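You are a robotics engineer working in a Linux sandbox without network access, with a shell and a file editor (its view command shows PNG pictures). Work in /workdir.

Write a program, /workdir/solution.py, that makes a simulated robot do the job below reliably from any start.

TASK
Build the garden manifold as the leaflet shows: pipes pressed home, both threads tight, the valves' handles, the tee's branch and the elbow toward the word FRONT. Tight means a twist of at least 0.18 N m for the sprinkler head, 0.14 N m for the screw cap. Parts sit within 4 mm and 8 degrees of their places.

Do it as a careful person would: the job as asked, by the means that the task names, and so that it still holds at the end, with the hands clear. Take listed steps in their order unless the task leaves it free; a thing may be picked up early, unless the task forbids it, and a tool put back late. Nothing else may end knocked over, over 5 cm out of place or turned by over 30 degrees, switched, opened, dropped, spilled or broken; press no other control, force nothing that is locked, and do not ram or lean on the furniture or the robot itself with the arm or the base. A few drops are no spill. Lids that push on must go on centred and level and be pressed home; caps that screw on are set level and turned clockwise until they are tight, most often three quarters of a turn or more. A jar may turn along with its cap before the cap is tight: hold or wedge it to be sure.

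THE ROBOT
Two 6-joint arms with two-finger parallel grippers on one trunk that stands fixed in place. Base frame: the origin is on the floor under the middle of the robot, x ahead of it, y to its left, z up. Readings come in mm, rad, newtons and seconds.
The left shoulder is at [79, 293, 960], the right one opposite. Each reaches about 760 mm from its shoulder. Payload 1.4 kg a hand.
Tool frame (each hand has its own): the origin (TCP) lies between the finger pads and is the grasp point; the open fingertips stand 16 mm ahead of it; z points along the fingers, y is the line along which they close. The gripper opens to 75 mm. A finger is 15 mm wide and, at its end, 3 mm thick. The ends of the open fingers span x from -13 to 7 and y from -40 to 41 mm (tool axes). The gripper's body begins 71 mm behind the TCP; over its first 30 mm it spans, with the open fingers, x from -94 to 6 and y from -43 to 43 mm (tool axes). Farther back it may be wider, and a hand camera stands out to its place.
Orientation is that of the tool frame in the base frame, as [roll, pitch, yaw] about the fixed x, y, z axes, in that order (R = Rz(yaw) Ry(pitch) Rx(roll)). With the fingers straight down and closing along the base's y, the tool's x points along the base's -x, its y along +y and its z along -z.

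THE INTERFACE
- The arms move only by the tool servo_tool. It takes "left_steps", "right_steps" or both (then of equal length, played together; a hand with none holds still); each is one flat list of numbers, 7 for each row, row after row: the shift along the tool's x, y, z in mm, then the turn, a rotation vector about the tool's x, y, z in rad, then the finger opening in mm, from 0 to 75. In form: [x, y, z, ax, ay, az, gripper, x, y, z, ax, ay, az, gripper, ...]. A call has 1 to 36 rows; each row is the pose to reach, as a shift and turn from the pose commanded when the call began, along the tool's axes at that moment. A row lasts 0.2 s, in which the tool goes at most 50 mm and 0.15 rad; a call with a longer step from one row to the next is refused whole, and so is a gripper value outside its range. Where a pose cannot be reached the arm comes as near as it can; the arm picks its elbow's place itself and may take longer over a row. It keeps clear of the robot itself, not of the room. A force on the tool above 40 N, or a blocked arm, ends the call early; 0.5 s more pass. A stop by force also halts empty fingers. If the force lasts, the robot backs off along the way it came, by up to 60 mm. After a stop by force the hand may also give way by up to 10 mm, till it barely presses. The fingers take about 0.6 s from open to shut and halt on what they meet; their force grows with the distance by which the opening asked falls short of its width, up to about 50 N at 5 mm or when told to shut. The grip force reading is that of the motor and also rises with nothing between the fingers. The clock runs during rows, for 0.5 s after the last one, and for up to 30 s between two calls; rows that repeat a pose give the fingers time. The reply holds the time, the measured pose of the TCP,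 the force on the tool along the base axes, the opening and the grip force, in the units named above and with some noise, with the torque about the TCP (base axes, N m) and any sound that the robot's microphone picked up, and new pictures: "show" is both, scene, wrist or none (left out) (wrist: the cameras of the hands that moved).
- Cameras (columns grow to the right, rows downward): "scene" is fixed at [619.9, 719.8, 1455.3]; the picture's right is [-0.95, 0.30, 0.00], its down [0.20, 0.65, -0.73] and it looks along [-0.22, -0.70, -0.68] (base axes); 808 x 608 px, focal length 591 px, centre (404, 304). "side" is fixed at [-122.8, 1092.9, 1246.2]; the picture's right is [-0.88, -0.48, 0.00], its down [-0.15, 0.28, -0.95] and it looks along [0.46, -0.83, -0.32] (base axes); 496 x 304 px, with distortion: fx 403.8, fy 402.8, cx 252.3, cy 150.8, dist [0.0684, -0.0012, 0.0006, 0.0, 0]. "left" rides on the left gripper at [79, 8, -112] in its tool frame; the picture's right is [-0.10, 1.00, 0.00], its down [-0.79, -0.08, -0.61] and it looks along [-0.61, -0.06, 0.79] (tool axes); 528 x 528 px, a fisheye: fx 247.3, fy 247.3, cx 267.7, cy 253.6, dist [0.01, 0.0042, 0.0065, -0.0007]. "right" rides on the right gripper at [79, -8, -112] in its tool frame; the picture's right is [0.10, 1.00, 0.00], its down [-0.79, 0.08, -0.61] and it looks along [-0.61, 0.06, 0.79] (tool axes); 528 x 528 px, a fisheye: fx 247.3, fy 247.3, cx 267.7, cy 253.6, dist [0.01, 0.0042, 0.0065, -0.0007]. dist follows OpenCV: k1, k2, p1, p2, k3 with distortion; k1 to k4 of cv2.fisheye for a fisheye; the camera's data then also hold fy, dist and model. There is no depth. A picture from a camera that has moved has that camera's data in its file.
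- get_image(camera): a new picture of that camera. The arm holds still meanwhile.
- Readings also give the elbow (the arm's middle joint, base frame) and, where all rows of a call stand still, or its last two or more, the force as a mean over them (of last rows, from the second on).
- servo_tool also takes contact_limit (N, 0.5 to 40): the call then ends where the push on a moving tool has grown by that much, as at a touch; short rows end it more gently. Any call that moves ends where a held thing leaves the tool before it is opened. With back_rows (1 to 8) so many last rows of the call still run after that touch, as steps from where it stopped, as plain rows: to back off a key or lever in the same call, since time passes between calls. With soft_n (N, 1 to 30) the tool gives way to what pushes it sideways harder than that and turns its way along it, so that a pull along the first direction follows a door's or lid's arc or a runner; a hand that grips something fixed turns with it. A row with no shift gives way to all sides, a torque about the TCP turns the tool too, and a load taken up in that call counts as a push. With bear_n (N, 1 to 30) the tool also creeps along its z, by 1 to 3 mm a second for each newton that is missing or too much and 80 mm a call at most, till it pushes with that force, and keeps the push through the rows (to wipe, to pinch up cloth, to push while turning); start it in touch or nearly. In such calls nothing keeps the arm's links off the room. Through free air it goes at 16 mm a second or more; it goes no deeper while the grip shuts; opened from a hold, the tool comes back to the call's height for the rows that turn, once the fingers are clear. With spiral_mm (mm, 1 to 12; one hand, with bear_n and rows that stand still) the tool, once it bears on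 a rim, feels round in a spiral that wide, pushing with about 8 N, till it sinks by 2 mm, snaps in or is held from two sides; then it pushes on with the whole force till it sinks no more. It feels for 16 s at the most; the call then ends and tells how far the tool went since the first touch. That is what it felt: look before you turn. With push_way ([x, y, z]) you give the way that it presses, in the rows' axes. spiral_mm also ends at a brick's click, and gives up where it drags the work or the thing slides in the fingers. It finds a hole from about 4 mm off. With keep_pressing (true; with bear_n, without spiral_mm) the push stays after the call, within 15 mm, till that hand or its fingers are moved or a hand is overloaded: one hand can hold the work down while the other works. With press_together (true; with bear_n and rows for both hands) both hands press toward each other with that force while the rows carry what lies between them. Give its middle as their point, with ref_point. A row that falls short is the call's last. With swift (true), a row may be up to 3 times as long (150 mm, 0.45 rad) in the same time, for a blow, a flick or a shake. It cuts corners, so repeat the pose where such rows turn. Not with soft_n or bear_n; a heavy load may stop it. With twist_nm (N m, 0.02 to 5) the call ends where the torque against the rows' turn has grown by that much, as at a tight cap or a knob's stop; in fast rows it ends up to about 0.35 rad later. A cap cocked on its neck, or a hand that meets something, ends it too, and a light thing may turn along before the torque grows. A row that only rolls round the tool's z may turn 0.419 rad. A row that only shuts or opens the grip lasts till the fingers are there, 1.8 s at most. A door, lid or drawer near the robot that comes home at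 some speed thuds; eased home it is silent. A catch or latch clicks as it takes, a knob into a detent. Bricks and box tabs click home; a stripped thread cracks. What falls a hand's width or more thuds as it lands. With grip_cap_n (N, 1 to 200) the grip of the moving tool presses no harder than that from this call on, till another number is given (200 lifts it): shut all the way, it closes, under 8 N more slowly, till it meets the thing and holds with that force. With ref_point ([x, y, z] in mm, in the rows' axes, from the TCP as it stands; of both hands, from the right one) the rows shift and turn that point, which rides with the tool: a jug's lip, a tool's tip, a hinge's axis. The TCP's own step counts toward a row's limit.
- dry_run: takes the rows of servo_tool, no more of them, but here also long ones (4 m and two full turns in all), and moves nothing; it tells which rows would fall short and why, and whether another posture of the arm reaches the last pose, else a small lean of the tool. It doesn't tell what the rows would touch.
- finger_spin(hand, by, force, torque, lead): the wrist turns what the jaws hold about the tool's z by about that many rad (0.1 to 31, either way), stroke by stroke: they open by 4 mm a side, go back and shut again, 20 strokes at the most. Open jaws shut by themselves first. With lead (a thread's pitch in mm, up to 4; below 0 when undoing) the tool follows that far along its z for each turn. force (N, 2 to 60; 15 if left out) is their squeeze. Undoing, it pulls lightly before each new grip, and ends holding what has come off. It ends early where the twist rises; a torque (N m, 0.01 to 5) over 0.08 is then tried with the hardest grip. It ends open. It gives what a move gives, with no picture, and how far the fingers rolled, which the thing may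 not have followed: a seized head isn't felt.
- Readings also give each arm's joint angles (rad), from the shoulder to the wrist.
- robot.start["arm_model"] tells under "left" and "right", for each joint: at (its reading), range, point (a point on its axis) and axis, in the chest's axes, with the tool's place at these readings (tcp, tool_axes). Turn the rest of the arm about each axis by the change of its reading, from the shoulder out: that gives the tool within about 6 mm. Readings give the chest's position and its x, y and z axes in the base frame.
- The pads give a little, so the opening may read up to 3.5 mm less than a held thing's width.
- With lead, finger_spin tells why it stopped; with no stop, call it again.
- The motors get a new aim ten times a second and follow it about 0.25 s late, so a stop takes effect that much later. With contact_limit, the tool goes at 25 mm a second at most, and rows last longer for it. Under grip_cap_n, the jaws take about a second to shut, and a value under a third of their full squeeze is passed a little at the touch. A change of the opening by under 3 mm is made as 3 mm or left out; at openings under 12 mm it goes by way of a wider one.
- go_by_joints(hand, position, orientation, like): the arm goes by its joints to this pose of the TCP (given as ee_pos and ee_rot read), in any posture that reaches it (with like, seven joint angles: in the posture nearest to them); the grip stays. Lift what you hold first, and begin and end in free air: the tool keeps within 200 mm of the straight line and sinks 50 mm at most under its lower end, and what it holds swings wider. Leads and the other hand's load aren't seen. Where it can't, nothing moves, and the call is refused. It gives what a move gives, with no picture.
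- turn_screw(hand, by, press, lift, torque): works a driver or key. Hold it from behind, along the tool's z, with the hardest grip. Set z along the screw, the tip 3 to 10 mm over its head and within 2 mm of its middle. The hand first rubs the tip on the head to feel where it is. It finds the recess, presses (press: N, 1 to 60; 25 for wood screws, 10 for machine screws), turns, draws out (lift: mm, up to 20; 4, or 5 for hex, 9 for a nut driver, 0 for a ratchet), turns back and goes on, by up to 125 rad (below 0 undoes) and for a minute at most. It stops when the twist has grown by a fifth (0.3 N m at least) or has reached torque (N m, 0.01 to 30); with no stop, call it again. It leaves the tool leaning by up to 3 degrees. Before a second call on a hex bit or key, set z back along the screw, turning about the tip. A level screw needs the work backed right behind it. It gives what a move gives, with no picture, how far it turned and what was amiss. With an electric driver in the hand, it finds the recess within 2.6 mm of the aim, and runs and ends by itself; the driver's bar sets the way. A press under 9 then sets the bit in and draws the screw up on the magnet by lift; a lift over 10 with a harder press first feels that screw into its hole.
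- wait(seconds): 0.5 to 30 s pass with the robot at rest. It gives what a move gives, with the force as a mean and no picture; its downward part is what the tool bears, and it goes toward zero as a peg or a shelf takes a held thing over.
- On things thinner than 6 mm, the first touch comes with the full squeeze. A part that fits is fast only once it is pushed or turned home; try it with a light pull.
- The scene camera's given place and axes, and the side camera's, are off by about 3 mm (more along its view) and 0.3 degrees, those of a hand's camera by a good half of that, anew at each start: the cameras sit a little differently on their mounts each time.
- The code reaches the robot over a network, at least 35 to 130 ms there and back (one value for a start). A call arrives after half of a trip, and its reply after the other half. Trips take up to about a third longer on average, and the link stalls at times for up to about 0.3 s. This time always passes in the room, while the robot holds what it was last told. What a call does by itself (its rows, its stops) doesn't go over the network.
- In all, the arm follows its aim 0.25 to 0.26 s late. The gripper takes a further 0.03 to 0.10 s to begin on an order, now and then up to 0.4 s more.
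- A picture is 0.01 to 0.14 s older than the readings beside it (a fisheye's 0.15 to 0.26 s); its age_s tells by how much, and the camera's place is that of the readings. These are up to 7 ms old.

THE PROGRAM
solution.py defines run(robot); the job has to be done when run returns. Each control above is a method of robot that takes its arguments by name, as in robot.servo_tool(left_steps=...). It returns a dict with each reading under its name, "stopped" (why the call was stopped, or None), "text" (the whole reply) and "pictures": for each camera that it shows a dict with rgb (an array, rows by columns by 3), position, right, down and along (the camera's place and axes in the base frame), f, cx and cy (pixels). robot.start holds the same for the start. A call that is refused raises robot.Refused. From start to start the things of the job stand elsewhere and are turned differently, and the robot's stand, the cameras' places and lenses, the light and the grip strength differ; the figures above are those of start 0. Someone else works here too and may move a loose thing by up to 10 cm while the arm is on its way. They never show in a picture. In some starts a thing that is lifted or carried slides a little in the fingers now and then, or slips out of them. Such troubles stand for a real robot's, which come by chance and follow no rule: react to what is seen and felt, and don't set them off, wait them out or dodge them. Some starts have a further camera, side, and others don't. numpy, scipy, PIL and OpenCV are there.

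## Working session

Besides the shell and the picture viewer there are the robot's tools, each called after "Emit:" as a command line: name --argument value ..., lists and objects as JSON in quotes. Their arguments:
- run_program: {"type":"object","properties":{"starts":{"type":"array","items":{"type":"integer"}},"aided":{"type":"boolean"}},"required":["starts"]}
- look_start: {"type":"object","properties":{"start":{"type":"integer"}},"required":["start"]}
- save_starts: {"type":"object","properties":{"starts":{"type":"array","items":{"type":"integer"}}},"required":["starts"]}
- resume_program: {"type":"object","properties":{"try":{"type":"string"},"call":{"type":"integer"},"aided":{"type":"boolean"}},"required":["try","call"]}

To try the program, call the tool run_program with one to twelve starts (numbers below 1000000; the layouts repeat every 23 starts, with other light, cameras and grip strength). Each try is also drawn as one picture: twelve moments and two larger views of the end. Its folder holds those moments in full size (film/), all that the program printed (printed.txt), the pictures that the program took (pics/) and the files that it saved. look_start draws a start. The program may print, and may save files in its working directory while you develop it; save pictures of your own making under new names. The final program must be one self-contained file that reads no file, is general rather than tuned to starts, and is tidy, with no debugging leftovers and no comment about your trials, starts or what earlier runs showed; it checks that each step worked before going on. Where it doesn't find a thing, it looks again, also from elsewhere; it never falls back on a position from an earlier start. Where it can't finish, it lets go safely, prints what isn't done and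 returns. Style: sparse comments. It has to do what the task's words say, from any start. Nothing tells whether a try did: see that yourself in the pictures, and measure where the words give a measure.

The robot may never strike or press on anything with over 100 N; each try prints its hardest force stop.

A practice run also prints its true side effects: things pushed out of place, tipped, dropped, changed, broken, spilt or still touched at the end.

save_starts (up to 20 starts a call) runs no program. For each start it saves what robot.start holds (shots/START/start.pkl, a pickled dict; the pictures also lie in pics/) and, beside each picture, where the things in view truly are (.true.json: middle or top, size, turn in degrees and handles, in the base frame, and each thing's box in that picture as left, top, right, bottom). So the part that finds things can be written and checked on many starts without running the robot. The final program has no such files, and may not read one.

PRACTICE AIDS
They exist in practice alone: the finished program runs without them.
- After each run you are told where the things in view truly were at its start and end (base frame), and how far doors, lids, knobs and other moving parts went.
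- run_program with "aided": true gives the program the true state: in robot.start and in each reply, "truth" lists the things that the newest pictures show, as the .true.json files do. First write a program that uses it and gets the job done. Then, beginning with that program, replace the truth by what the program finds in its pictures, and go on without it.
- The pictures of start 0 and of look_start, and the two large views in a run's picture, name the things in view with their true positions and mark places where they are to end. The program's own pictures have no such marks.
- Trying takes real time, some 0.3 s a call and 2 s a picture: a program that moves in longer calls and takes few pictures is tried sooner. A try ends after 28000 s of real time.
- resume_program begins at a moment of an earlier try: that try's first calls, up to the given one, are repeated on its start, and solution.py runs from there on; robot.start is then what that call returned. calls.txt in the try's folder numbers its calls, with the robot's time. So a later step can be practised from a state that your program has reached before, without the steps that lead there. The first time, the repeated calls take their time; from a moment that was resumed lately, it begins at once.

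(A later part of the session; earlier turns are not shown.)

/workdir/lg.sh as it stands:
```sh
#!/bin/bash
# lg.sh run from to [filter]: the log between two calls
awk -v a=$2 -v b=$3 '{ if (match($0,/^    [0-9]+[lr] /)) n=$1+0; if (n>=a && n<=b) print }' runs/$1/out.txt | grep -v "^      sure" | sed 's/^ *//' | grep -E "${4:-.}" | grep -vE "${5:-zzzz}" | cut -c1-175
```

View /workdir/v/a.png

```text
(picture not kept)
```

```bash
cd /workdir && cat src/k_find.py
```

```text
# ---------------------------------------------------------------- finding things

BACKDROP = (WOOD, PLANK, UNKNOWN)
WAYS = 16


class Clues:
    """A picture's edges at half size, by their direction and by the material within; known things are left blank."""

    def __init__(self, view, known):
        self.view, self.made = view, (None, None)
        grid = np.stack(np.meshgrid(*(np.arange(0, n, 2.0) for n in view.size)), -1)
        material = [cast(known + view.hands, view.eye, view.rays(strip))[2] for strip in np.array_split(grid.reshape(-1, 2), 16)]
        self.clear = view.inside(grid) & np.isin(np.concatenate(material), BACKDROP).reshape(grid.shape[:2])

    def gradients(self):
        """The edges' energy, and the cosine and sine of twice their direction."""
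        image = cv2.GaussianBlur(np.log(self.view.rgb + 25), (0, 0), 0.8)
        gx, gy = cv2.Sobel(image, cv2.CV_32F, 1, 0) / 8, cv2.Sobel(image, cv2.CV_32F, 0, 1) / 8
        xx, xy, yy = dot(gx, gx), dot(gx, gy), dot(gy, gy) + 1e-9
        return xx + yy, (xx - yy) / (xx + yy), 2 * xy / (xx + yy)

    def patches(self, materials):
        """Where the colours suit one of the materials and an edge is near."""
        suits, energy = [self.view.palette.suits(self.view.rgb, material) for material in materials], self.gradients()[0]
        near = cv2.dilate(energy / (energy + 0.04 ** 2), np.ones((21, 21)))
        return cv2.blur(np.max(suits, 0) ** 0.5, (5, 5))[::2, ::2] * near[::2, ::2]

    def edges(self, material):
        suits, (energy, cos, sin) = self.view.palette.suits(self.view.rgb, material), self.gradients()
        within, beyond, maps = 0.08 + 0.92 * suits ** 0.4, 0.3 + 0.7 * (1 - 0.8 * suits) ** 0.5, []
        sharp = energy / (energy + (0.02 if material == WHITE else 0.04) ** 2)
        for angle in np.arange(WAYS, dtype=np.float32) * 2 * np.pi / WAYS:
            step = np.round(2.3 * np.array([np.sin(angle), np.cos(angle)])).astype(int)
            across = np.maximum(np.cos(2 * angle) * cos + np.sin(2 * angle) * sin, 0) ** 2
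            edges = sharp * across * np.roll(within, step, (0, 1)) * np.roll(beyond, -step, (0, 1))
            edges = cv2.blur(cv2.dilate(edges, np.ones((5, 5))), (5, 5))[::2, ::2]
            maps.append(np.int8(np.round(100 * (edges - 0.3) * self.clear)))
        return maps

    def maps(self, materials):
        if self.made[0] != materials:
            self.made = materials, np.array([self.edges(material) for material in materials])
        return self.made[1]


class Templates:
    """A thing's outline from all sides, as points, normals, materials and length."""
    COUNT, POINTS = 240, 56

    def __init__(self, name):
        self.shape, self.made = SHAPES[name], {}
        self.materials = sorted(set(self.shape.material) - {HOLE, UNKNOWN})
        k = np.arange(self.COUNT) + 0.5
        self.sides = turn(2, 2.39996 * k) @ turn(1, np.arccos(1 - 2 * k / self.COUNT))
        self.view = View(dict(right=(1, 0, 0), down=(0, -1, 0), along=-UP, position=220 * UP, f=300, cx=150, cy=150,
                              rgb=np.zeros((300, 300, 3))))

    def make(self, side):
        if side not in self.made:
            body = Body('', self.shape, inverse(self.sides[side]) @ pose(-self.shape.centre))
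            outline = Outline(self.view, [body], [body], 2.0)
            outline.keep(outline.inner < HOLE)
            run = np.cumsum(outline.length)
            k = np.searchsorted(run, (np.arange(self.POINTS) + 0.5) / self.POINTS * run[-1])
            self.made[side] = np.c_[outline.local[k], outline.normals[k] @ [[1, 0, 0], [0, -1, 0]] @ body.T[:3, :3],
                                    np.searchsorted(self.materials, outline.inner[k]), np.full(len(k), run[-1])]
        return self.made[side]

    def scores(self, clues, poses, shifts):
        """How well each pose, moved by each of its shifts, matches the picture's edges."""
        if len(poses) > 32:
            return np.vstack([self.scores(clues, poses[k:k + 32], shifts[k:k + 32]) for k in range(0, len(poses), 32)])
        view, maps = clues.view, clues.maps(self.materials)
        eyes = apply(inverse(poses), view.eye[None])[:, 0] - self.shape.centre
        rows = np.array([self.make(side) for side in (eyes @ self.sides[:, :3, 2].T).argmax(1)])
        points = apply(poses, rows[..., :3])
        pixels = view.project(points)
        slopes = np.stack([view.project(points + axis) - pixels for axis in np.eye(3)], -1)
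        normals = (slopes @ (rows[..., 3:6] @ np.swapaxes(poses[:, :3, :3], 1, 2))[..., None])[..., 0]
        way = np.round(np.arctan2(normals[..., 1], normals[..., 0]) * WAYS / (2 * np.pi)).astype(int) % WAYS
        index = (rows[..., 6].astype(int) * WAYS + way)[..., None].astype(np.int32)
        for axis, size in ((1, maps.shape[2]), (0, maps.shape[3])):
            place = np.float32(slopes[:, :, axis] / 2) @ np.float32(np.swapaxes(shifts, 1, 2))
            index = index * size + np.clip(place + np.float32(pixels[..., axis, None] / 2 + 0.5), 0, size - 1).astype(np.int32)
        return maps.ravel()[index].mean(1) / 100 * np.sqrt(rows[:, :1, 7])


templates_of = lru_cache(None)(Templates)


def top_height(points, known):
    """Height of the table or board under each point."""
    height = np.full(points.shape[:-1], TABLE_Z)
    for body in known:
        for (x0, x1), (y0, y1), (_, z) in SLABS.get(body.name, ()):
            x, y = np.moveaxis((points[..., :2] - body.T[:2, 3]) @ body.T[:2, :2], -1, 0)
            height[(x > x0) & (x < x1) & (y > y0) & (y < y1)] = TABLE_Z + z
    return height


def settled(body, known):
    """The body's pose with the small error in its height over what it rests on taken out."""
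    points = apply(body.T, body.shape.skin(3))
    lift = (top_height(points, known) - points[:, 2]).max()
    return shifted(body.T, lift * (abs(lift) < 3.5) * UP)


STEP, TILE = 3.0, 42.0


def guesses(name, clues, known, area, count):
    """The best matching poses of a part that rests within the area (two corners), found tile by tile."""
    templates, shape, poses = templates_of(name), SHAPES[name], []
    for T in resting(name, sum(RESTS[name], [])):
        order = HOLDS[name][0] if abs(T[2, 2]) > 0.99 else 1
        turns = 1 if order == ROUND else int(np.pi / order * norm(apply(T, shape.points)[:, :2]).max() / STEP) + 1
        poses += list(turn(2, np.arange(turns) * 2 * np.pi / order / turns) @ T)
    poses = np.array(poses)
    levels = 8 * np.unique(np.round(apply(poses, shape.centre[None])[:, 0, 2] / 8 + 0.5))[:, None, None] * UP
    feet = np.array([points[np.argsort(points[:, 2] + np.arange(len(points)) % 4 * 6)[:24]]
                     for points in (apply(T, shape.points) for T in poses)])
    tile = np.stack(np.meshgrid(*[np.arange(-TILE / 2, TILE / 2, STEP)] * 2, 0), -1).reshape(-1, 3)
    span = int((TILE + 2 * shape.radius) / 3) + 3
    around = 1.5 * np.stack(np.meshgrid(*[np.arange(-span, span + 1)] * 2, 0, indexing='ij'), -1).reshape(-1, 3)
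    under = np.int32([(np.round((tile[:, None] + foot)[..., :2] / 1.5) + span) @ [2 * span + 1, 1] for foot in feet])
    patches, found = [c.patches(templates.materials) for c in clues], []
    for x, y in product(*(np.arange(low + TILE / 2, high + TILE / 2, TILE) for low, high in zip(*area))):
        middle, seen, votes = np.array([x, y, TABLE_Z]), [], 0
        for c, patch in zip(clues, patches):
            pixels = c.view.project(middle + tile + levels) / 2
            clear = sample(np.float32(c.clear), pixels)
            if clear.max() > 0.5 and norm(c.view.eye - middle) < 380:
                seen.append(c)
                votes = votes + clear * (sample(patch, pixels) - 0.25)
        if np.max(votes) > 0:
            lift = (np.float32(top_height(middle + around, known))[under] - np.float32(feet[:, None, :, 2])).max(-1) - TABLE_Z
            shifts = tile + lift[..., None] * UP
            scores = sum(templates.scores(c, shifted(poses, middle), shifts) for c in seen) / np.sqrt(len(seen))
            found += [(scores[k].max(), shifted(poses[k], middle + shifts[k, scores[k].argmax()]))
                      for k in np.argsort(-scores.max(1))[:40]]
    chosen = []
    for _, T in sorted(found, key=lambda f: -f[0]):
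        near = [U for U in chosen if norm(apply(T, shape.centre) - apply(U, shape.centre)) < 5 * STEP]
        if len(near) < 4 and all(likeness(name, T, U) < np.cos(25 * DEG) for U in near):
            chosen.append(T)
        if len(chosen) == count:
            break
    return chosen


def likeness(name, T, U):
    """Cosine of the angle by which two poses of a thing look different."""
    axis = T[:3, 2] @ U[:3, 2]
    if HOLDS[name][0] == 1:
        return min(axis, T[:3, 1] @ U[:3, 1])
    return abs(axis) if name in REVERSIBLE else axis


def refine(body, views, known, covariance):
    """Fits the body's pose to the edges in the pictures; covariance is that of its first guess, about its middle."""
    frame = pose(body.centre) @ pose(rotation=body.T[:3, :3])
    local, step, A = inverse(frame) @ body.T, np.zeros(6), about(body.centre)
    for sigma in (3.0, 1.8, 1.1):
        outlines = [(view, Outline(view, [body], [body] + known + view.hands)) for view in views]
        matches = [Matches(view, outline, np.ceil(2 * sigma)) for view, outline in outlines if len(outline.owner)]
        for _ in range(3):
            H = np.linalg.inv(covariance)
            g = -H @ step
            for match in matches:
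                pixels, rows = twist_rows(match.view, match.outline)
                way, trust = match.residuals(pixels, sigma)
                J, weights = rows @ A, trust * match.outline.length / 3 / sigma ** 2
                H, g = H + J.T @ (J * weights[:, None]), g + J.T @ (weights * way)
            step = step + np.linalg.solve(H, g)
            body.T = nudged(frame, step) @ local


def evidence(body, views, known):
    """How much the pictures speak for the body, by its outline and its colours, and that outline's length."""
    total = seen = 0.0
    for view in views:
        among = [body] + known + view.hands
        outline = Outline(view, [body], among)
        if not len(outline.owner):
            continue
        support, length = Matches(view, outline, 2).support(body)
        total, seen = total + (support - 0.2) * length, seen + length
        grid = np.stack(np.meshgrid(*map(np.arange, outline.pixels.min(0), outline.pixels.max(0), [2, 2])), -1)
        grid = grid[view.inside(grid)]
        _, owner, material = cast(among, view.eye, view.rays(grid))
        suits = view.palette.suits(sample(view.rgb, grid), material) ** 0.3
        for m in set(material[owner == 0]) - {HOLE, UNKNOWN}:
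            own = suits[(owner == 0) & (material == m)]
            total += 6 * np.sqrt(len(own)) * (min(own.mean(), 0.75) - 0.62)
    return total, seen


def sureness(body, views, known):
    total, length = evidence(body, views, [other for other in known if other is not body])
    return total / (length + 40)


def missing(body, views, known):
    """Whether the pictures plainly show that the body is not there."""
    total, length = evidence(body, views, [other for other in known if other is not body])
    return total < 0.05 * length - 8


def apart(body, other):
    """The greatest distance between the same points of two poses of one thing."""
    return norm(apply(body.T - other.T, body.shape.points)).max()


def overlap(body, other):
    """Share of the body that lies within the other; pegs, on which parts stand, don't count."""
    if norm(body.centre - other.centre) > body.shape.radius + other.shape.radius or other.name.endswith('board'):
        return 0.0
    return np.mean(other.shape.distances(apply(inverse(other.T) @ body.T, body.shape.core)).min(1) < 0)


# how far a thing may be from where it was guessed, and the handicap of a fit with that freedom
FREEDOMS = (spread((3, 3, 0.7), (1.5, 1.5, 10)), 0.0), (spread(3, 10), 0.04)


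def respun(body, views, known):
    """The body, or itself turned about its axis if that suits better, as where it leans on something."""
    turned = max((Body(body.name, body.shape, T) for T in body.T @ turn(2, np.radians(np.arange(20, 341, 20)))),
                 key=lambda other: evidence(other, views, known)[0])
    refine(turned, views, known, spread(3, 10))
    turned.sureness = sureness(turned, views, known)
    return turned if turned.sureness > body.sureness + 0.03 else body


def find(names, views, known, area):
    """Looks for things of these names (one for each entry); returns those found, the surest first."""
    known, wanted, found, candidates = list(known), list(names), [], []

    def judged(body, near, handicap):
        total, length = evidence(body, near, known)
        body.sureness = total / (length + 40)
        return total - handicap * length, body, near, handicap, len(found)

    clues = [Clues(view, known) for view in views]
    for name in dict.fromkeys(names):
        for T, (covariance, handicap) in product(guesses(name, clues, known, area, 8 + 4 * names.count(name)), FREEDOMS):
            body = Body(name, SHAPES[name], T)
            near = [view for view in views if view.may_show(body)]
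            refine(body, near, known, covariance)
            candidates.append(judged(body, near, handicap))
    while candidates and wanted:
        candidates.sort(key=lambda c: c[0])
        _, body, near, handicap, among = candidates.pop()
        if body.name not in wanted or any(overlap(body, other) > 0.1 for other in known):
            continue
        if among < len(found):
            candidates.append(judged(body, near, handicap))
        else:
            if HOLDS[body.name][0] == 1 and body.T[2, 2] < 0.99:
                body = respun(body, near, known)
            found.append(body)
            known.append(body)
            wanted.remove(body.name)
    return found


def find_slab(name, view, area, height, tilt):
    """Finds a board or the header by its colour against the table; it may seem off by this height and tilt."""
    (_, x), (_, y), (_, z) = SLABS[name][0]
    grid = np.stack(np.meshgrid(np.arange(-x - 21, x + 24, 6), np.arange(-y - 21, y + 24, 6), z / 2), -1).reshape(-1, 3)
    beyond = (np.abs(grid[:, :2]) - [x, y]).max(1)
    random = np.random.default_rng(0)
    chosen = random.permutation(np.flatnonzero(beyond > -24))[:500]
    grid, signs = grid[chosen], -np.sign(beyond[chosen])
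    own = view.palette.suits(view.rgb, PLANK if name == 'header' else WOOD)
    mask = cv2.GaussianBlur(own ** 0.3 - view.palette.suits(view.rgb, TABLE) ** 0.3, (0, 0), 1.5)
    steps, results = np.array([15, 15, height, tilt * DEG, tilt * DEG, 10 * DEG]), []
    for yaw in (-150, -90, -30):
        tries = np.c_[random.uniform(*area, (2000, 2)), np.zeros((2000, 3)), random.normal(yaw, 25, 2000) * DEG]
        for k in range(18):
            poses = pose(tries[:, :3] + TABLE_Z * UP) @ turn(0, tries[:, 3]) @ turn(1, tries[:, 4]) @ turn(2, tries[:, 5])
            pixels = (view.project(apply(poses[j:j + 100], grid)) for j in range(0, len(poses), 100))
            scores = np.concatenate([(sample(mask, p) * view.inside(p)) @ signs for p in pixels]) / len(signs)
            scores -= 0.002 * norm(tries[:, 2:5] / steps[2:5]) ** 2
            best = np.argsort(-scores)[:20]
            tries = np.repeat(tries[best], 15, 0) + random.normal(size=(300, 6)) * steps * 0.86 ** k
        results.append((scores[best[0]], poses[best[0]]))
    score, T = max(results, key=lambda result: result[0])
    T = T @ turn(2, np.pi * (T[0, 1] < 0))
    bodies = [Body(name, SHAPES[name], T @ turn(2, angle)) for angle in (0, np.pi)[:1 + (name == 'header')]]
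    for body in bodies:
        refine(body, [view], [], spread((5, 5, min(height, 5)), (min(tilt, 1.5), min(tilt, 1.5), 2)))
        body.sureness = score
    return max(bodies, key=lambda body: evidence(body, [view], [])[0])
```

```bash
cd /workdir && python pv.py 034_start172 508,509,510,511 1.4 190 267 150 && cat t36.py && cat src/j_grips.py | head -60
```

```text
# t36.py run calls name [zoom half]: crops centred on a body, with and without its outline
from pv import *
log,files=load_tape(folder(sys.argv[1])); z,half=[float(x) for x in (sys.argv[4:]+['3.5','45'][len(sys.argv)-4:])]; A=[]; C=[]
for n in map(int,sys.argv[2].split(',')):
    n,v,B=look_of(log,files,n); tool=v.hands[0].T
    b=min([b for b in B if b.name==sys.argv[3]],key=lambda b:norm(b.centre-tool[:3,3])); cx,cy=v.project(b.centre)
    A.append(crop(v,B,z,half,cx,cy,str(n))); C.append(crop(v,[],z,half,cx,cy,str(n)))
cv2.imwrite('v/a.png',np.vstack([np.hstack(A),np.hstack(C)]))


# ---------------------------------------------------------------- ways to hold and to rest each part

ROUND, PLAY = 24, 16.0
EVERY_SPIN = tuple(range(0, 360, 15))
STRAYS = pose(np.array([(x, 0, z) for x in (-2.0, 2.0) for z in (-2.0, 2.5)]))


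def zone(height, width, cost=0.0, spins=(0,), depths=(0, 7), y=0.0):
    return pose([0, y, height]), width, cost, spins, [(0, 0, depth) for depth in depths]


def pipe_zones(*heights):
    return [zone(height, 2 * PIPE, 0.004 * height, depths=(0, 7.5)) for height in heights]


VALVE_ZONES = [zone(70.5, 2 * FITTING, 0.1, EVERY_SPIN, (3, 7)), zone(42, 37, 0.2, (90, 270), (5,))]
# each part's number of turns that look alike, and where the pads may take it
HOLDS = {
    'long pipe': (ROUND, pipe_zones(50, 68, 85, 100)),
    'short pipe': (ROUND, pipe_zones(44, 54, 66)),
    'stub pipe': (ROUND, pipe_zones(42, 50)),
    'blue valve': (1, VALVE_ZONES),
    'red valve': (1, VALVE_ZONES),
    'tee': (1, [zone(42, 2 * FITTING, 0, (90, 270), (0,)), zone(66, 2 * FITTING, 0.15, EVERY_SPIN, (3,)),
                zone(66, 2 * FITTING, 0.4, (0, 180), (8,)), zone(12, 2 * FITTING, 0.6, (0, 180), (8,))]),
    'elbow': (1, [zone(24, 2 * FITTING, 0, (90, 270)), zone(13, 2 * FITTING, 0.3, (0, 180), (4, 7)),
                  zone(28, 53.2, 0.6, (0, 180), (0, 4), -13.2)]),
    'adaptor': (6, [zone(28, 31, 0, (90,)), zone(11, 2 * FITTING, 0.5, (0, 15, 30, 45), (7,)),
                    zone(41, 19.4, 0.8, (0, 15, 30, 45), (10,))]),
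    'hose tail': (ROUND, [zone(16, 2 * FITTING), zone(43, 14.2, 0.8, depths=(10,))]),
    'sprinkler head': (ROUND, [zone(10, 31.8, depths=(6, 9)), zone(14, 31.8, 0.3, depths=(6, 9))]),
    'screw cap': (ROUND, [zone(10, 31.2, depths=(6, 9)), zone(5, 31.2, 0.8, depths=(9,))]),
    'stop end': (ROUND, [zone(15, 2 * FITTING, depths=(2, 7)), zone(8, 2 * FITTING, 0.8, depths=(7,))]),
    'washer': (ROUND, []),
}


REVERSIBLE = ('long pipe', 'short pipe', 'stub pipe', 'washer')
# how a part may come to lie (lean, and turn about its axis): steady ways, in which it may be set down, and others
STANDING, LYING, UPSIDE_DOWN = (0, 0), (90, 0), (180, 0)
VALVE_RESTS = [STANDING, (93, 15), (93, 165)], [UPSIDE_DOWN, (90, -90)]
RESTS = {
    'long pipe': ([STANDING, LYING], []),
    'short pipe': ([STANDING, LYING], []),
    'stub pipe': ([STANDING, LYING], []),
    'blue valve': VALVE_RESTS,
    'red valve': VALVE_RESTS,
    'tee': ([STANDING, LYING, (90, 180)], [UPSIDE_DOWN]),
    'elbow': ([LYING, (90, 180)], [STANDING, (15, 90)]),
    'adaptor': ([STANDING, (85, 0)], [(112, 0), UPSIDE_DOWN]),
    'hose tail': ([STANDING, LYING], [(104, 0), UPSIDE_DOWN]),
    'sprinkler head': ([STANDING, (101, 0)], [(25, 0), (163, 0)]),
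    'screw cap': ([STANDING, LYING], [(28, 0), (152, 0), UPSIDE_DOWN]),
    'stop end': ([STANDING, LYING], [(25, 0), UPSIDE_DOWN]),
    'washer': ([STANDING], []),
}
```

View /workdir/v/a.png

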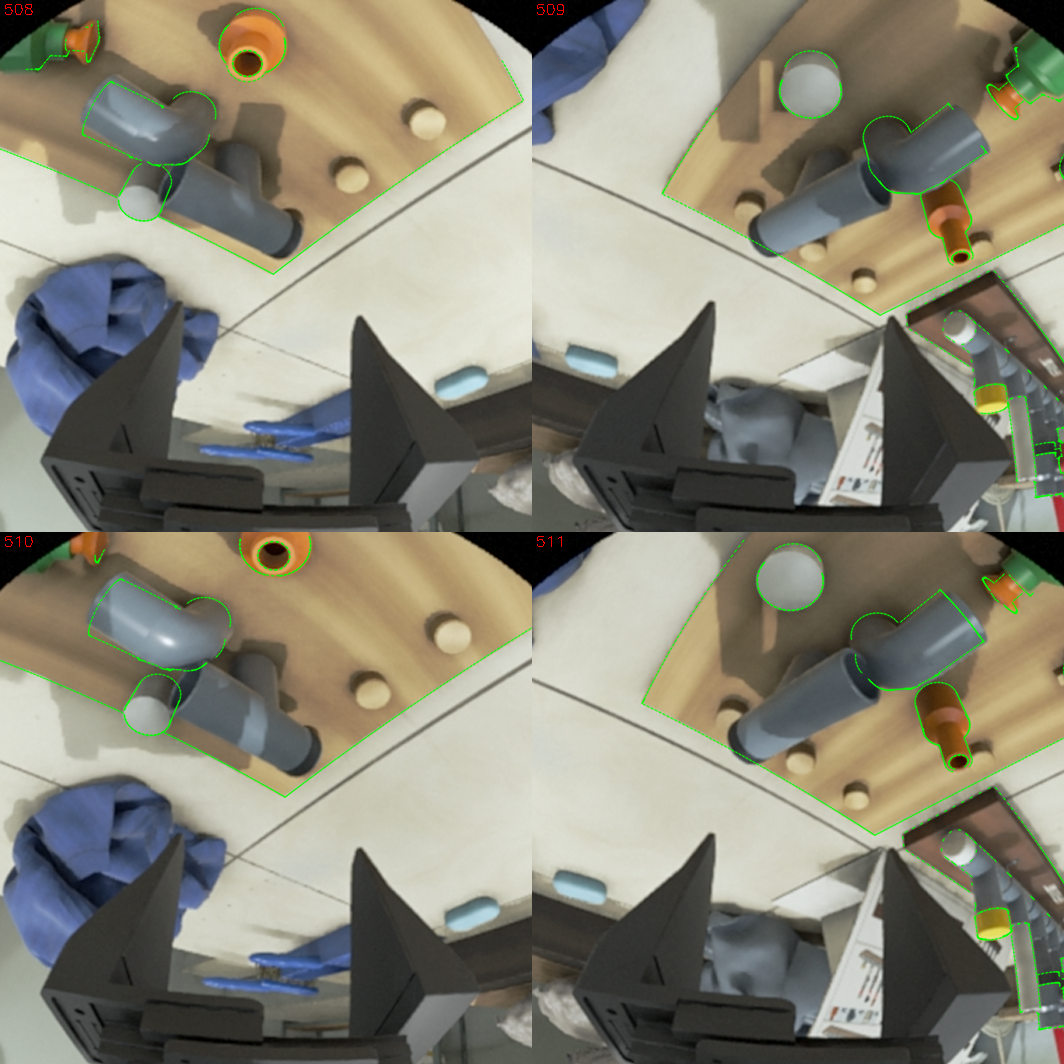

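```bash
cd /workdir && ./lg.sh 034_start173 925 990 "" "second_look|standby" | cut -c1-210
```

```text
925r touch<enter g25.6 F(-0 0 -0) Tz-0.04 miss(2.8 2.7 2.8) lean1.0
926r touch<enter g25.6 F(1 0 4) Tz0.01 miss(3.4 2.5 2.6) lean1.2
927r _go2<enter g25.6 F(2 1 2) Tz-0.03 miss(-1.9 0.3 3.5) lean1.1
928r _go2<enter g25.6 F(1 -0 0) Tz0.05 miss(-2.2 -0.5 4.8) lean1.2
929r _go2<enter g25.6 F(1 1 2) Tz-0.02 miss(-1.4 -0.5 3.4) lean1.2
930r touch<enter g25.6 F(0 -0 5) Tz-0.01 miss(1.3 0.2 3.8) lean0.9
931r touch<enter g25.6 F(-0 0 7) Tz0.00 miss(-0.2 0.3 3.2) lean0.8
932r _go2<enter g25.6 F(-2 -1 -1) Tz0.01 miss(-0.7 -0.3 14.9) lean1.0
933r watch<review g25.6 F(-2 -0 -1) Tz0.01 miss(-0.2 -0.4 14.9) lean0.8 hand(1.3 0.1 5.3) s55 T(-2.1 0.9 -2.6) t178 y-166.0 |57 T(2.6 1.0 1.2) t0 y-97.0
935r _go2<enter g25.6 F(2 0 1) Tz-0.03 miss(-0.7 1.0 7.3) lean1.2 hand(1.2 0.1 5.4) s51 T(-1.8 1.5 -3.0) t177 y-166.0 |63 T(2.5 0.7 1.2) t0 y-97.0
937r _go2<enter g25.6 F(2 -0 1) Tz-0.01 miss(-0.4 0.4 5.9) lean1.3
938r _go2<enter g25.6 F(1 1 1) Tz0.01 miss(-0.9 0.7 3.7) lean1.3
939r _go2<enter g25.6 F(1 0 2) Tz-0.01 miss(-0.3 0.9 3.4) lean1.1
940r touch<enter g25.6 F(-0 -0 4) Tz-0.02 miss(2.0 2.6 3.7) lean0.8
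941r touch<enter g25.6 F(0 1 6) Tz0.00 miss(1.3 1.8 2.9) lean0.7
942r _go2<enter g25.6 F(1 0 0) Tz0.00 miss(-1.1 -1.2 4.8) lean1.1
943r _go2<enter g25.6 F(1 1 1) Tz0.02 miss(-0.7 -1.3 3.8) lean1.4
944r touch<enter g25.6 F(1 -0 4) Tz0.05 miss(2.0 -0.4 3.6) lean0.6
945r touch<enter g25.6 F(-1 -0 6) Tz0.05 miss(1.0 -0.2 3.0) lean0.6
946r _go2<enter g25.6 F(1 1 2) Tz0.03 miss(-1.0 0.5 4.5) lean1.1
947r _go2<enter g25.6 F(1 0 -0) Tz0.00 miss(-0.5 1.1 3.6) lean1.1
948r _go2<enter g25.6 F(-0 1 1) Tz0.03 miss(-2.3 0.6 3.4) lean1.4
949r touch<enter g25.6 F(0 0 4) Tz-0.02 miss(0.2 2.3 3.6) lean0.8
950r touch<enter g25.6 F(-1 0 6) Tz-0.01 miss(-0.2 1.4 3.3) lean0.8
951r _go2<enter g25.6 F(-1 -1 -1) Tz-0.08 miss(-0.8 0.9 15.0) lean1.2
952r watch<review g25.6 F(-2 -1 -2) Tz-0.02 miss(-0.2 1.4 14.9) lean1.0 hand(1.2 0.2 5.5) s53 T(-1.8 1.3 -2.6) t178 y-166.0 |51 T(2.7 0.9 1.2) t0 y-97.0
954r _go2<enter g25.6 F(1 1 0) Tz0.01 miss(-0.9 -0.1 5.0) lean1.3 hand(1.3 0.2 5.3) s52 T(-1.3 1.7 -2.7) t178 y-166.0 |75 T(2.6 0.9 1.2) t0 y-97.0
956r _go2<enter g25.6 F(1 -0 0) Tz-0.04 miss(-1.0 0.5 5.4) lean1.2
957r _go2<enter g25.6 F(2 0 1) Tz-0.01 miss(-2.1 -0.1 3.6) lean1.1
958r touch<enter g25.6 F(1 1 4) Tz0.03 miss(0.1 0.4 3.9) lean0.9
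959r touch<enter g25.6 F(-0 1 4) Tz0.01 miss(-2.0 -0.2 2.9) lean0.9
960r _go2<enter g25.6 F(1 1 1) Tz0.01 miss(-1.8 -1.8 3.9) lean1.2
961r _go2<enter g25.6 F(2 1 3) Tz-0.03 miss(-0.8 -0.7 3.6) lean1.1
962r _go2<enter g25.6 F(1 -0 1) Tz-0.02 miss(-1.8 -1.8 3.6) lean1.1
963r touch<enter g25.6 F(1 0 3) Tz0.04 miss(1.1 -0.8 3.9) lean0.9
964r touch<enter g25.6 F(0 -0 6) Tz0.02 miss(-0.5 -0.8 3.2) lean0.9
965r _go2<enter g25.6 F(2 0 2) Tz0.00 miss(2.0 -1.0 3.6) lean1.1
966r _go2<enter g25.6 F(1 1 1) Tz-0.02 miss(2.2 -0.3 3.5) lean1.2
967r _go2<enter g25.6 F(2 1 1) Tz0.00 miss(1.9 0.4 3.4) lean1.2
968r touch<enter g25.6 F(0 -0 3) Tz0.01 miss(4.8 2.4 3.1) lean0.9
969r touch<enter g25.6 F(2 0 5) Tz-0.01 miss(4.9 1.2 2.5) lean0.8
970r _go2<enter g25.6 F(-1 -0 -1) Tz0.01 miss(-1.3 -1.1 15.4) lean1.4
971r watch<review g25.6 F(-1 -1 -1) Tz0.04 miss(-1.3 -1.2 15.3) lean0.8 hand(1.3 0.1 5.2) s56 T(-2.0 1.7 -2.9) t178 y-167.0 |54 T(2.6 0.7 1.2) t0 y-97.0
973r _go2<enter g25.6 F(1 -0 1) Tz0.00 miss(-0.1 -0.4 7.4) lean0.9 hand(1.3 0.1 5.3) s51 T(-1.5 0.5 -3.0) t178 y-167.0 |59 T(2.5 0.4 1.2) t0 y-97.0
975r _go2<enter g25.6 F(2 -0 2) Tz0.00 miss(-0.9 2.3 3.6) lean1.3
976r touch<enter g25.6 F(0 1 4) Tz-0.01 miss(1.3 4.1 3.6) lean0.6
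977r touch<enter g25.6 F(1 1 5) Tz-0.04 miss(1.0 3.5 3.2) lean0.6
978r _go2<enter g25.6 F(2 1 1) Tz-0.02 miss(0.8 0.5 4.6) lean1.1
979r _go2<enter g25.6 F(2 -0 1) Tz-0.05 miss(1.0 0.7 5.5) lean1.2
980r touch<enter g25.6 F(1 1 3) Tz0.02 miss(4.5 1.8 2.9) lean1.0
981r touch<enter g25.6 F(1 1 6) Tz-0.01 miss(4.5 2.4 2.6) lean1.1
982r _go2<enter g25.6 F(1 1 -0) Tz-0.03 miss(1.3 -1.5 5.3) lean1.1
983r _go2<enter g25.6 F(1 0 -0) Tz0.02 miss(0.5 -1.6 3.9) lean1.3
984r touch<enter g25.6 F(1 -1 3) Tz-0.01 miss(2.1 -1.6 3.6) lean0.7
985r touch<enter g25.6 F(-1 0 6) Tz-0.03 miss(0.7 -1.4 3.0) lean0.8
986r _go2<enter g25.6 F(-1 -2 -1) Tz0.01 miss(0.4 -2.3 15.2) lean1.0
(raised: the stop end does not go into its place)
!!TROUBLE enter 986 the stop end does not go into its place
>recover #986 t=2181 
987r _go2<recover g25.6 F(-2 -1 -1) Tz0.03 miss(0.3 -1.6 32.5) lean1.3
988l travel<park g74.9 F(0 -0 -1) Tz0.01 miss(0.3 -1.6 32.5) lean1.3
989r travel<park g25.6 F(2 -2 1) Tz-0.03
>find_header #989 t=2190 
990l travel<try_view g74.9 F(-1 2 -1) Tz-0.01 hand(1.4 0.1 5.2) s0 T(-1.8 -1.5 -10.4) t169 y169.0
>inspect #990 t=2194 
```

```bash
cd /workdir && grep -nE "stop" runs/034_start173/out.txt | grep -vE "_go2|touch" | cut -c1-330 | head -40; ./lg.sh 034_start173 815 835 | cut -c1-200
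```

```text
16:>search 10 ['screw cap', 'adaptor', 'blue valve', 'red valve', 'tee', 'washer', 'sprinkler head', 'hose tail', 'elbow', 'stop end'] [[238.0, -614.0], [587.0, -213.0]]
23:   find red v(500 -412)51 blue (500 -357)55 tee(494 -467)60 sprin(323 -412)60 hose (415 -385)49 adapt(415 -329)45 elbow(400 -440)39 stop (482 -579)52 screw(323 -467)51 washe(323 -357)23
28:   find stop (482 -578)45 washe(323 -357)27
29:  searched 89s 20 missing [] screw(323 -467 738); adapt(415 -329 752); blue (499 -357 767); red v(500 -412 767); tee(495 -467 768); washe(323 -357 738); sprin(323 -412 752); hose (415 -385 756); elbow(400 -439 756); stop (482 -578 735)
1056:>install #842 t=1938 == stop end
1057: >grab #842 t=1938 stop end R at(481 -578 720) axis(0.0 -0.0 1.0) tilt19 reach502 grip(-3 0 21) cost0.4 play16
1069:      sure stop end 28 (1)
1076:      sure stop end 28 (2)
1093:      sure stop end 30 (2)
1111:      sure stop end 31 (2)
1127:      sure stop end 31 (2)
1145:      sure stop end 30 (2)
1164:      sure stop end 28 (2)
1185:      sure stop end 33 (2)
1206:      sure stop end 33 (2)
1222:  (raised: the stop end does not go into its place)
1223:!!TROUBLE enter 986 the stop end does not go into its place
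1242:      sure stop end 8 (2)
1263:      sure stop end 39 (2)
1281:      sure stop end 39 (2)
1291:      sure stop end 35 (2)
1309:      sure stop end 38 (2)
1329:      sure stop end 41 (2)
1349:      sure stop end 37 (2)
1368:      sure stop end 36 (2)
1386:  (raised: the stop end does not go into its place)
1387:!!TROUBLE enter 1125 the stop end does not go into its place
1400:   >set_down #1132 t=2462 stop end R at(300 -70 720) axis(0.0 0.0 1.0) tilt23 reach332 grip(0 -1 25) cost0.2 play16
1403:      sure stop end 23 (1)
1409:>search 1139 ['stop end'] [[243.0, -127.0], [363.0, -7.0]]
1414:   find stop (301 -69)47
1417:   find stop (301 -69)47
1418:  searched 8s 1145 missing [] stop (301 -69 735)(-0.0 0.0 -1.0)
1419: >grab #1145 t=2499 stop end R at(301 -69 750) axis(-0.0 0.0 -1.0) tilt52 reach328 grip(6 0 4) cost1.1 play16
1430:      sure stop end 47 (1)
1431:  (raised: no way to bring the stop end to its place)
1440:    1160r travel<try_view g0.0 F(0 0 -0) Tz0.03 hand(4.8 0.0 11.7) s1 T(12.4 -8.2 -229.1) t90 y60.0 STOP stopped in row 6 (right hand): the held thing left the tool; the commanded pose is now the measured one
1441:  (raised: the right arm was stopped on its way)
1442:!!TROUBLE inspect 1160 the right arm was stopped on its way
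1447:>search 1162 ['stop end'] [[207.0, -635.0], [477.0, -365.0]]
815r touch<relax g25.9 F(0 -1 -1) Tz0.02 miss(0.2 -0.6 -21.8) lean0.8
816r let_go<leave g41.9 F(0 1 0) Tz0.00 miss(-0.5 0.1 -22.3) lean1.2
817r _go2<let_go g41.9 F(-1 0 -1) Tz0.02 miss(-0.5 0.0 -22.9) lean1.2 s75 T(-2.2 1.1 0.4) t0 y-8.0 |26 T(1.4 0.9 1.2) t0 y-97.0
818l second_look<leave g74.9 F(1 -0 0) Tz0.01 miss(-0.6 0.0 -22.9) lean1.2 s74 T(-1.9 1.3 0.4) t0 y-8.0 |70 T(1.6 1.0 1.2) t0 y-97.0
fitted hose tail True sure 57 miss (-0.4 0.1 -22.9) askew 0.0  T(-2.0 1.3 0.4) t0 y-8.0 |  T(1.6 1.0 1.2) t0 y-97.0
>install #818 t=1884 == elbow
>grab #818 t=1884 elbow R at(414 -439 729) axis(-0.0 0.0 1.0) tilt24 reach379 grip(0 0 24) cost0.2 play16
>reach_for #818 t=1884 
819l travel<park g74.9 F(-1 -0 -1) Tz0.00
820r travel<reach_for g41.9 F(-0 -0 1) Tz0.03 s68 T(4.6 0.7 0.4) t6 y-91.0
821r _go2<reach_for g41.9 F(1 -0 1) Tz0.02 s68 T(4.3 0.7 0.4) t6 y-91.0
822r _go2<close_in g41.9 F(-1 -1 0) Tz0.02 s70 T(4.2 0.9 0.5) t6 y-91.0
823r _go2<close_in g41.9 F(0 -0 0) Tz0.00 s69 T(4.2 0.8 0.5) t6 y-91.0
824r pinch<grasp g25.9 F(-0 0 1) Tz0.02
825r pinch<grasp g25.9 F(0 -0 2) Tz0.02
826r _go2<take g25.9 F(0 -1 -1) Tz-0.02
827r watch<take g25.9 F(-0 0 -2) Tz0.00 hand(11.6 0.2 -7.3) s79 T(2.9 0.6 0.0) t7 y-92.0
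>enter #827 t=1905 
828r travel<enter g25.9 F(0 0 -0) Tz-0.02 miss(0.4 0.2 20.5) lean1.0 askew0.2 hand(11.5 0.2 -7.1) s80 T(-2.3 1.1 0.7) t1 y-96.0 |48 T(2.2 0.8 1.3) t0 y-97.0
829l travel<stand_by g74.9 F(0 1 1) Tz0.01 miss(0.4 0.2 20.5) lean1.0 askew0.2
standby 0.3s dist 236 angle 76
830r watch<review g25.9 F(-0 0 -1) Tz-0.01 miss(0.3 0.3 20.0) lean1.1 askew0.3 hand(11.5 0.3 -6.9) s80 T(-3.4 0.9 1.2) t1 y-96.0 |49 T(2.3 0.7 1.3) t0 y-97.0
831l second_look<watch g74.9 F(0 1 1) Tz-0.02 miss(-0.4 0.2 20.4) lean1.1 askew0.4 hand(12.0 0.2 -7.6) s73 T(-2.6 0.9 0.7) t1 y-96.0 |74 T(2.3 0.8 1.3) t0 y-97.0
832r _go2<enter g25.9 F(2 1 0) Tz0.01 miss(0.7 0.4 8.3) lean1.2 askew-0.2 hand(12.0 0.2 -7.6) s79 T(-1.7 1.6 0.8) t1 y-97.0 |62 T(2.2 0.7 1.3) t0 y-97.0
833l second_look<enter g74.9 F(0 1 1) Tz0.02 miss(0.6 0.3 8.4) lean1.1 askew-0.2 hand(12.1 0.2 -7.7) s74 T(-1.5 1.6 0.8) t1 y-97.0 |74 T(2.2 0.7 1.3) t0 y-97.0
834r _go2<enter g25.9 F(2 2 1) Tz0.00 miss(-0.0 -0.4 2.6) lean1.2 askew-0.0
835r touch<enter g25.9 F(1 2 1) Tz-0.01 miss(-0.3 0.1 -4.3) lean1.2 askew0.1
>press_home #835 t=1928 
```

```bash
cd /workdir && cat src/bb_parts.py | sed -n 1,90p
```

```text
# ---------------------------------------------------------------- the kit (z along a part, front at -y)

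PIPE, FITTING, BORE = 10.8, 13.35, 11.3
FRONT = (0, -1, 0)
OUTLETS = (-170.0, -85.0, 0.0, 85.0, 170.0)
SOCKET_TOP, BOARD_TOP = 73.0, 8.5


def pipe(length, material):
    return lathe([(0, length, PIPE, PIPE, material)], bores=(9.1, 9.1))


def valve(handle):
    return (lathe([(0, 12.4, FITTING, FITTING, GREY), (12.4, 25.8, 19.7, 19.7, BLACK), (25.8, 52, 18.5, 18.5, GREY),
                   (52, 58, 18.5, FITTING, GREY), (58, 78, FITTING, FITTING, GREY)], bores=(BORE, BORE))
            + lathe([(15, 23.8, 9, 9, GREY), (23.8, 34.9, 10.3, 10.3, handle)], (0, 0, 42.3), FRONT)
            + box((-4, 4), (-34.8, -27.7), (15.5, 69.1), handle))


def elbow():
    solids = (lathe([(0, 26, FITTING, FITTING, GREY)], bores=(BORE, 0))
              + lathe([(14, 39.8, FITTING, FITTING, GREY)], (0, 0, 40), FRONT, (0, BORE)))
    for a in np.radians([15, 45, 75]):
        solids += lathe([(-7, 7, 13.15, 13.15, GREY)], (0, 14 * np.cos(a) - 14, 26 + 14 * np.sin(a)),
                        (0, -np.sin(a), np.cos(a)))
    return solids


def header():
    tees = [(x - 38.7, x + 38.7, FITTING, FITTING, GREY) for x in OUTLETS]
    solids = box(*SLABS['header'][0], PLANK) + lathe(
        [(-229.1, -210.2, 13, 13, BRASS), (-210.2, 211, PIPE, PIPE, GREY)] + tees
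        + [(211, 226, FITTING, FITTING, WHITE)], (0, 0, 33.3), (1, 0, 0))
    for x in OUTLETS[:4]:
        solids += lathe([(33.3, SOCKET_TOP, FITTING, FITTING, GREY)], (x, 0, 0), bores=(0, BORE))
    return (solids + hexagon((73, 81.3), 16.5, GREY, OUTLETS[4])
            + lathe([(33.3, 73, FITTING, FITTING, GREY), (81.3, 93.1, 9.8, 9.8, GREY)], (OUTLETS[4], 0, 0), UP, (0, 7)))


def board(name, pegs, radius, height):
    return sum([box(*slab, WOOD) for slab in SLABS[name]]
               + [lathe([(BOARD_TOP, BOARD_TOP + height, radius, radius, WOOD)], (x, y, 0)) for x, y in pegs], [])


SLABS = {'header': [((-230, 230), (-49.7, 49.7), (0, 17.3))],
         'fittings board': [((-110, 110), (-124.9, 124.9), (0, BOARD_TOP)),
                            ((-58.5, -50.5), (-107.7, -68.7), (BOARD_TOP, 16.6))],
         'pipe board': [((-62.5, 62.5), (-125.6, 125.6), (0, BOARD_TOP))]}
FITTING_PEGS = [(x, 86.9) for x in (-54.5, 0.5, 55.5)] + [(x, 3.9) for x in (-82.5, -27.5, 27.5, 82.5)]
PIPE_PEGS = [(-32, 94), (32, 61), (-32, 31), (32, -2), (-32, -32), (32, -65), (-32, -95)]
SHAPES = {name: Shape(solids) for name, solids in {
    'header': header(),
    'fittings board': board('fittings board', FITTING_PEGS, 10, 12),
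    'pipe board': board('pipe board', PIPE_PEGS, 8, 16),
    'long pipe': pipe(115, WHITE),
    'short pipe': pipe(80, GREY),
    'stub pipe': pipe(62, BLACK),
    'blue valve': valve(BLUE),
    'red valve': valve(RED),
    'tee': (lathe([(0, 10.1, 13.5, 13.5, BLACK), (10.1, 78, FITTING, FITTING, GREY)], bores=(BORE, BORE))
            + lathe([(0, 39.6, FITTING, FITTING, GREY)], (0, 0, 39.4), FRONT, (0, BORE))),
    'elbow': elbow(),
    'adaptor': (lathe([(0, 23.4, FITTING, FITTING, GREY), (32.7, 46.4, 9.7, 9.7, GREY)], bores=(BORE, 6.7))
                + hexagon((23.4, 32.7), 17.9, GREY)),
    'hose tail': lathe([(0, 27, FITTING, FITTING, ORANGE), (27, 30.6, FITTING, 7.1, ORANGE),
                        (30.6, 55, 7.1, 7.1, ORANGE)], bores=(BORE, 5)),
    'sprinkler head': lathe([(0, 17.3, 15.9, 15.9, GREEN), (17.3, 22.3, 15.9, 9, GREEN), (22.3, 30.3, 9, 9, GREEN),
                             (30.3, 41.5, 6, 6, ORANGE), (41.5, 42, 11, 11, ORANGE), (42, 45, 11, 1, ORANGE)],
                            bores=(10, 0)),
    'screw cap': lathe([(0, 17.6, 15.6, 15.6, YELLOW), (17.6, 19, 15.6, 13, YELLOW)], bores=(10, 0)),
    'stop end': lathe([(0, 25.6, FITTING, FITTING, WHITE), (25.6, 29.5, FITTING, 1, WHITE)], bores=(BORE, 0)),
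    'washer': lathe([(0, 3, 15.5, 15.5, BLACK)], bores=(10.5, 10.5), inside=UNKNOWN),
}.items()}
# a finger, with its inner face at y = 0: the tapering end and the wide root, and the outline that its own camera sees
FINGER = [[(6.4, 0, 14.7), (-5.6, 0, 15.3), (5.2, 2.2, 16.1), (-5, 2.2, 16), (-52, 0, -34), (-52, 16, -36),
           (6, 25, -54), (-52, 25, -54)] + [(x, y, -66) for x in (-52, 6) for y in (0, 25)],
          [(-52, 0, -34), (-52, 16, -36), (-94, 0, -52), (-94, 25, -54), (-52, 25, -54)]
          + [(x, y, -66) for x in (-94, -52) for y in (0, 25)]]
FINGER_SEEN = [[(6.4, 0, 14.7), (-5.6, 0, 15.3), (-23.4, 0, -6.9), (-44.7, 0, -46.7), (15, 0, -68),
                (5.2, 2.2, 16.1), (3.5, 25.2, -49.9), (15.1, 17, -65.7), (-46.5, 8.7, -50)]]


@lru_cache(None)
def gripper(gap, own=False):
    fingers = [block(np.add(piece, [0, gap / 2, 0]) * [1, side, 1], ROBOT)
               for piece in (FINGER_SEEN if own else FINGER) for side in (-1, 1)]
    body = box((-95, -8), (-50, 50), (-200, -62), ROBOT) if own else box((-95, 6), (-45, 45), (-100, -66), ROBOT)
    return Shape(sum(fingers, body + lathe([(-200, -100, 33, 33, ROBOT)], (-44, 0, 0))))
```

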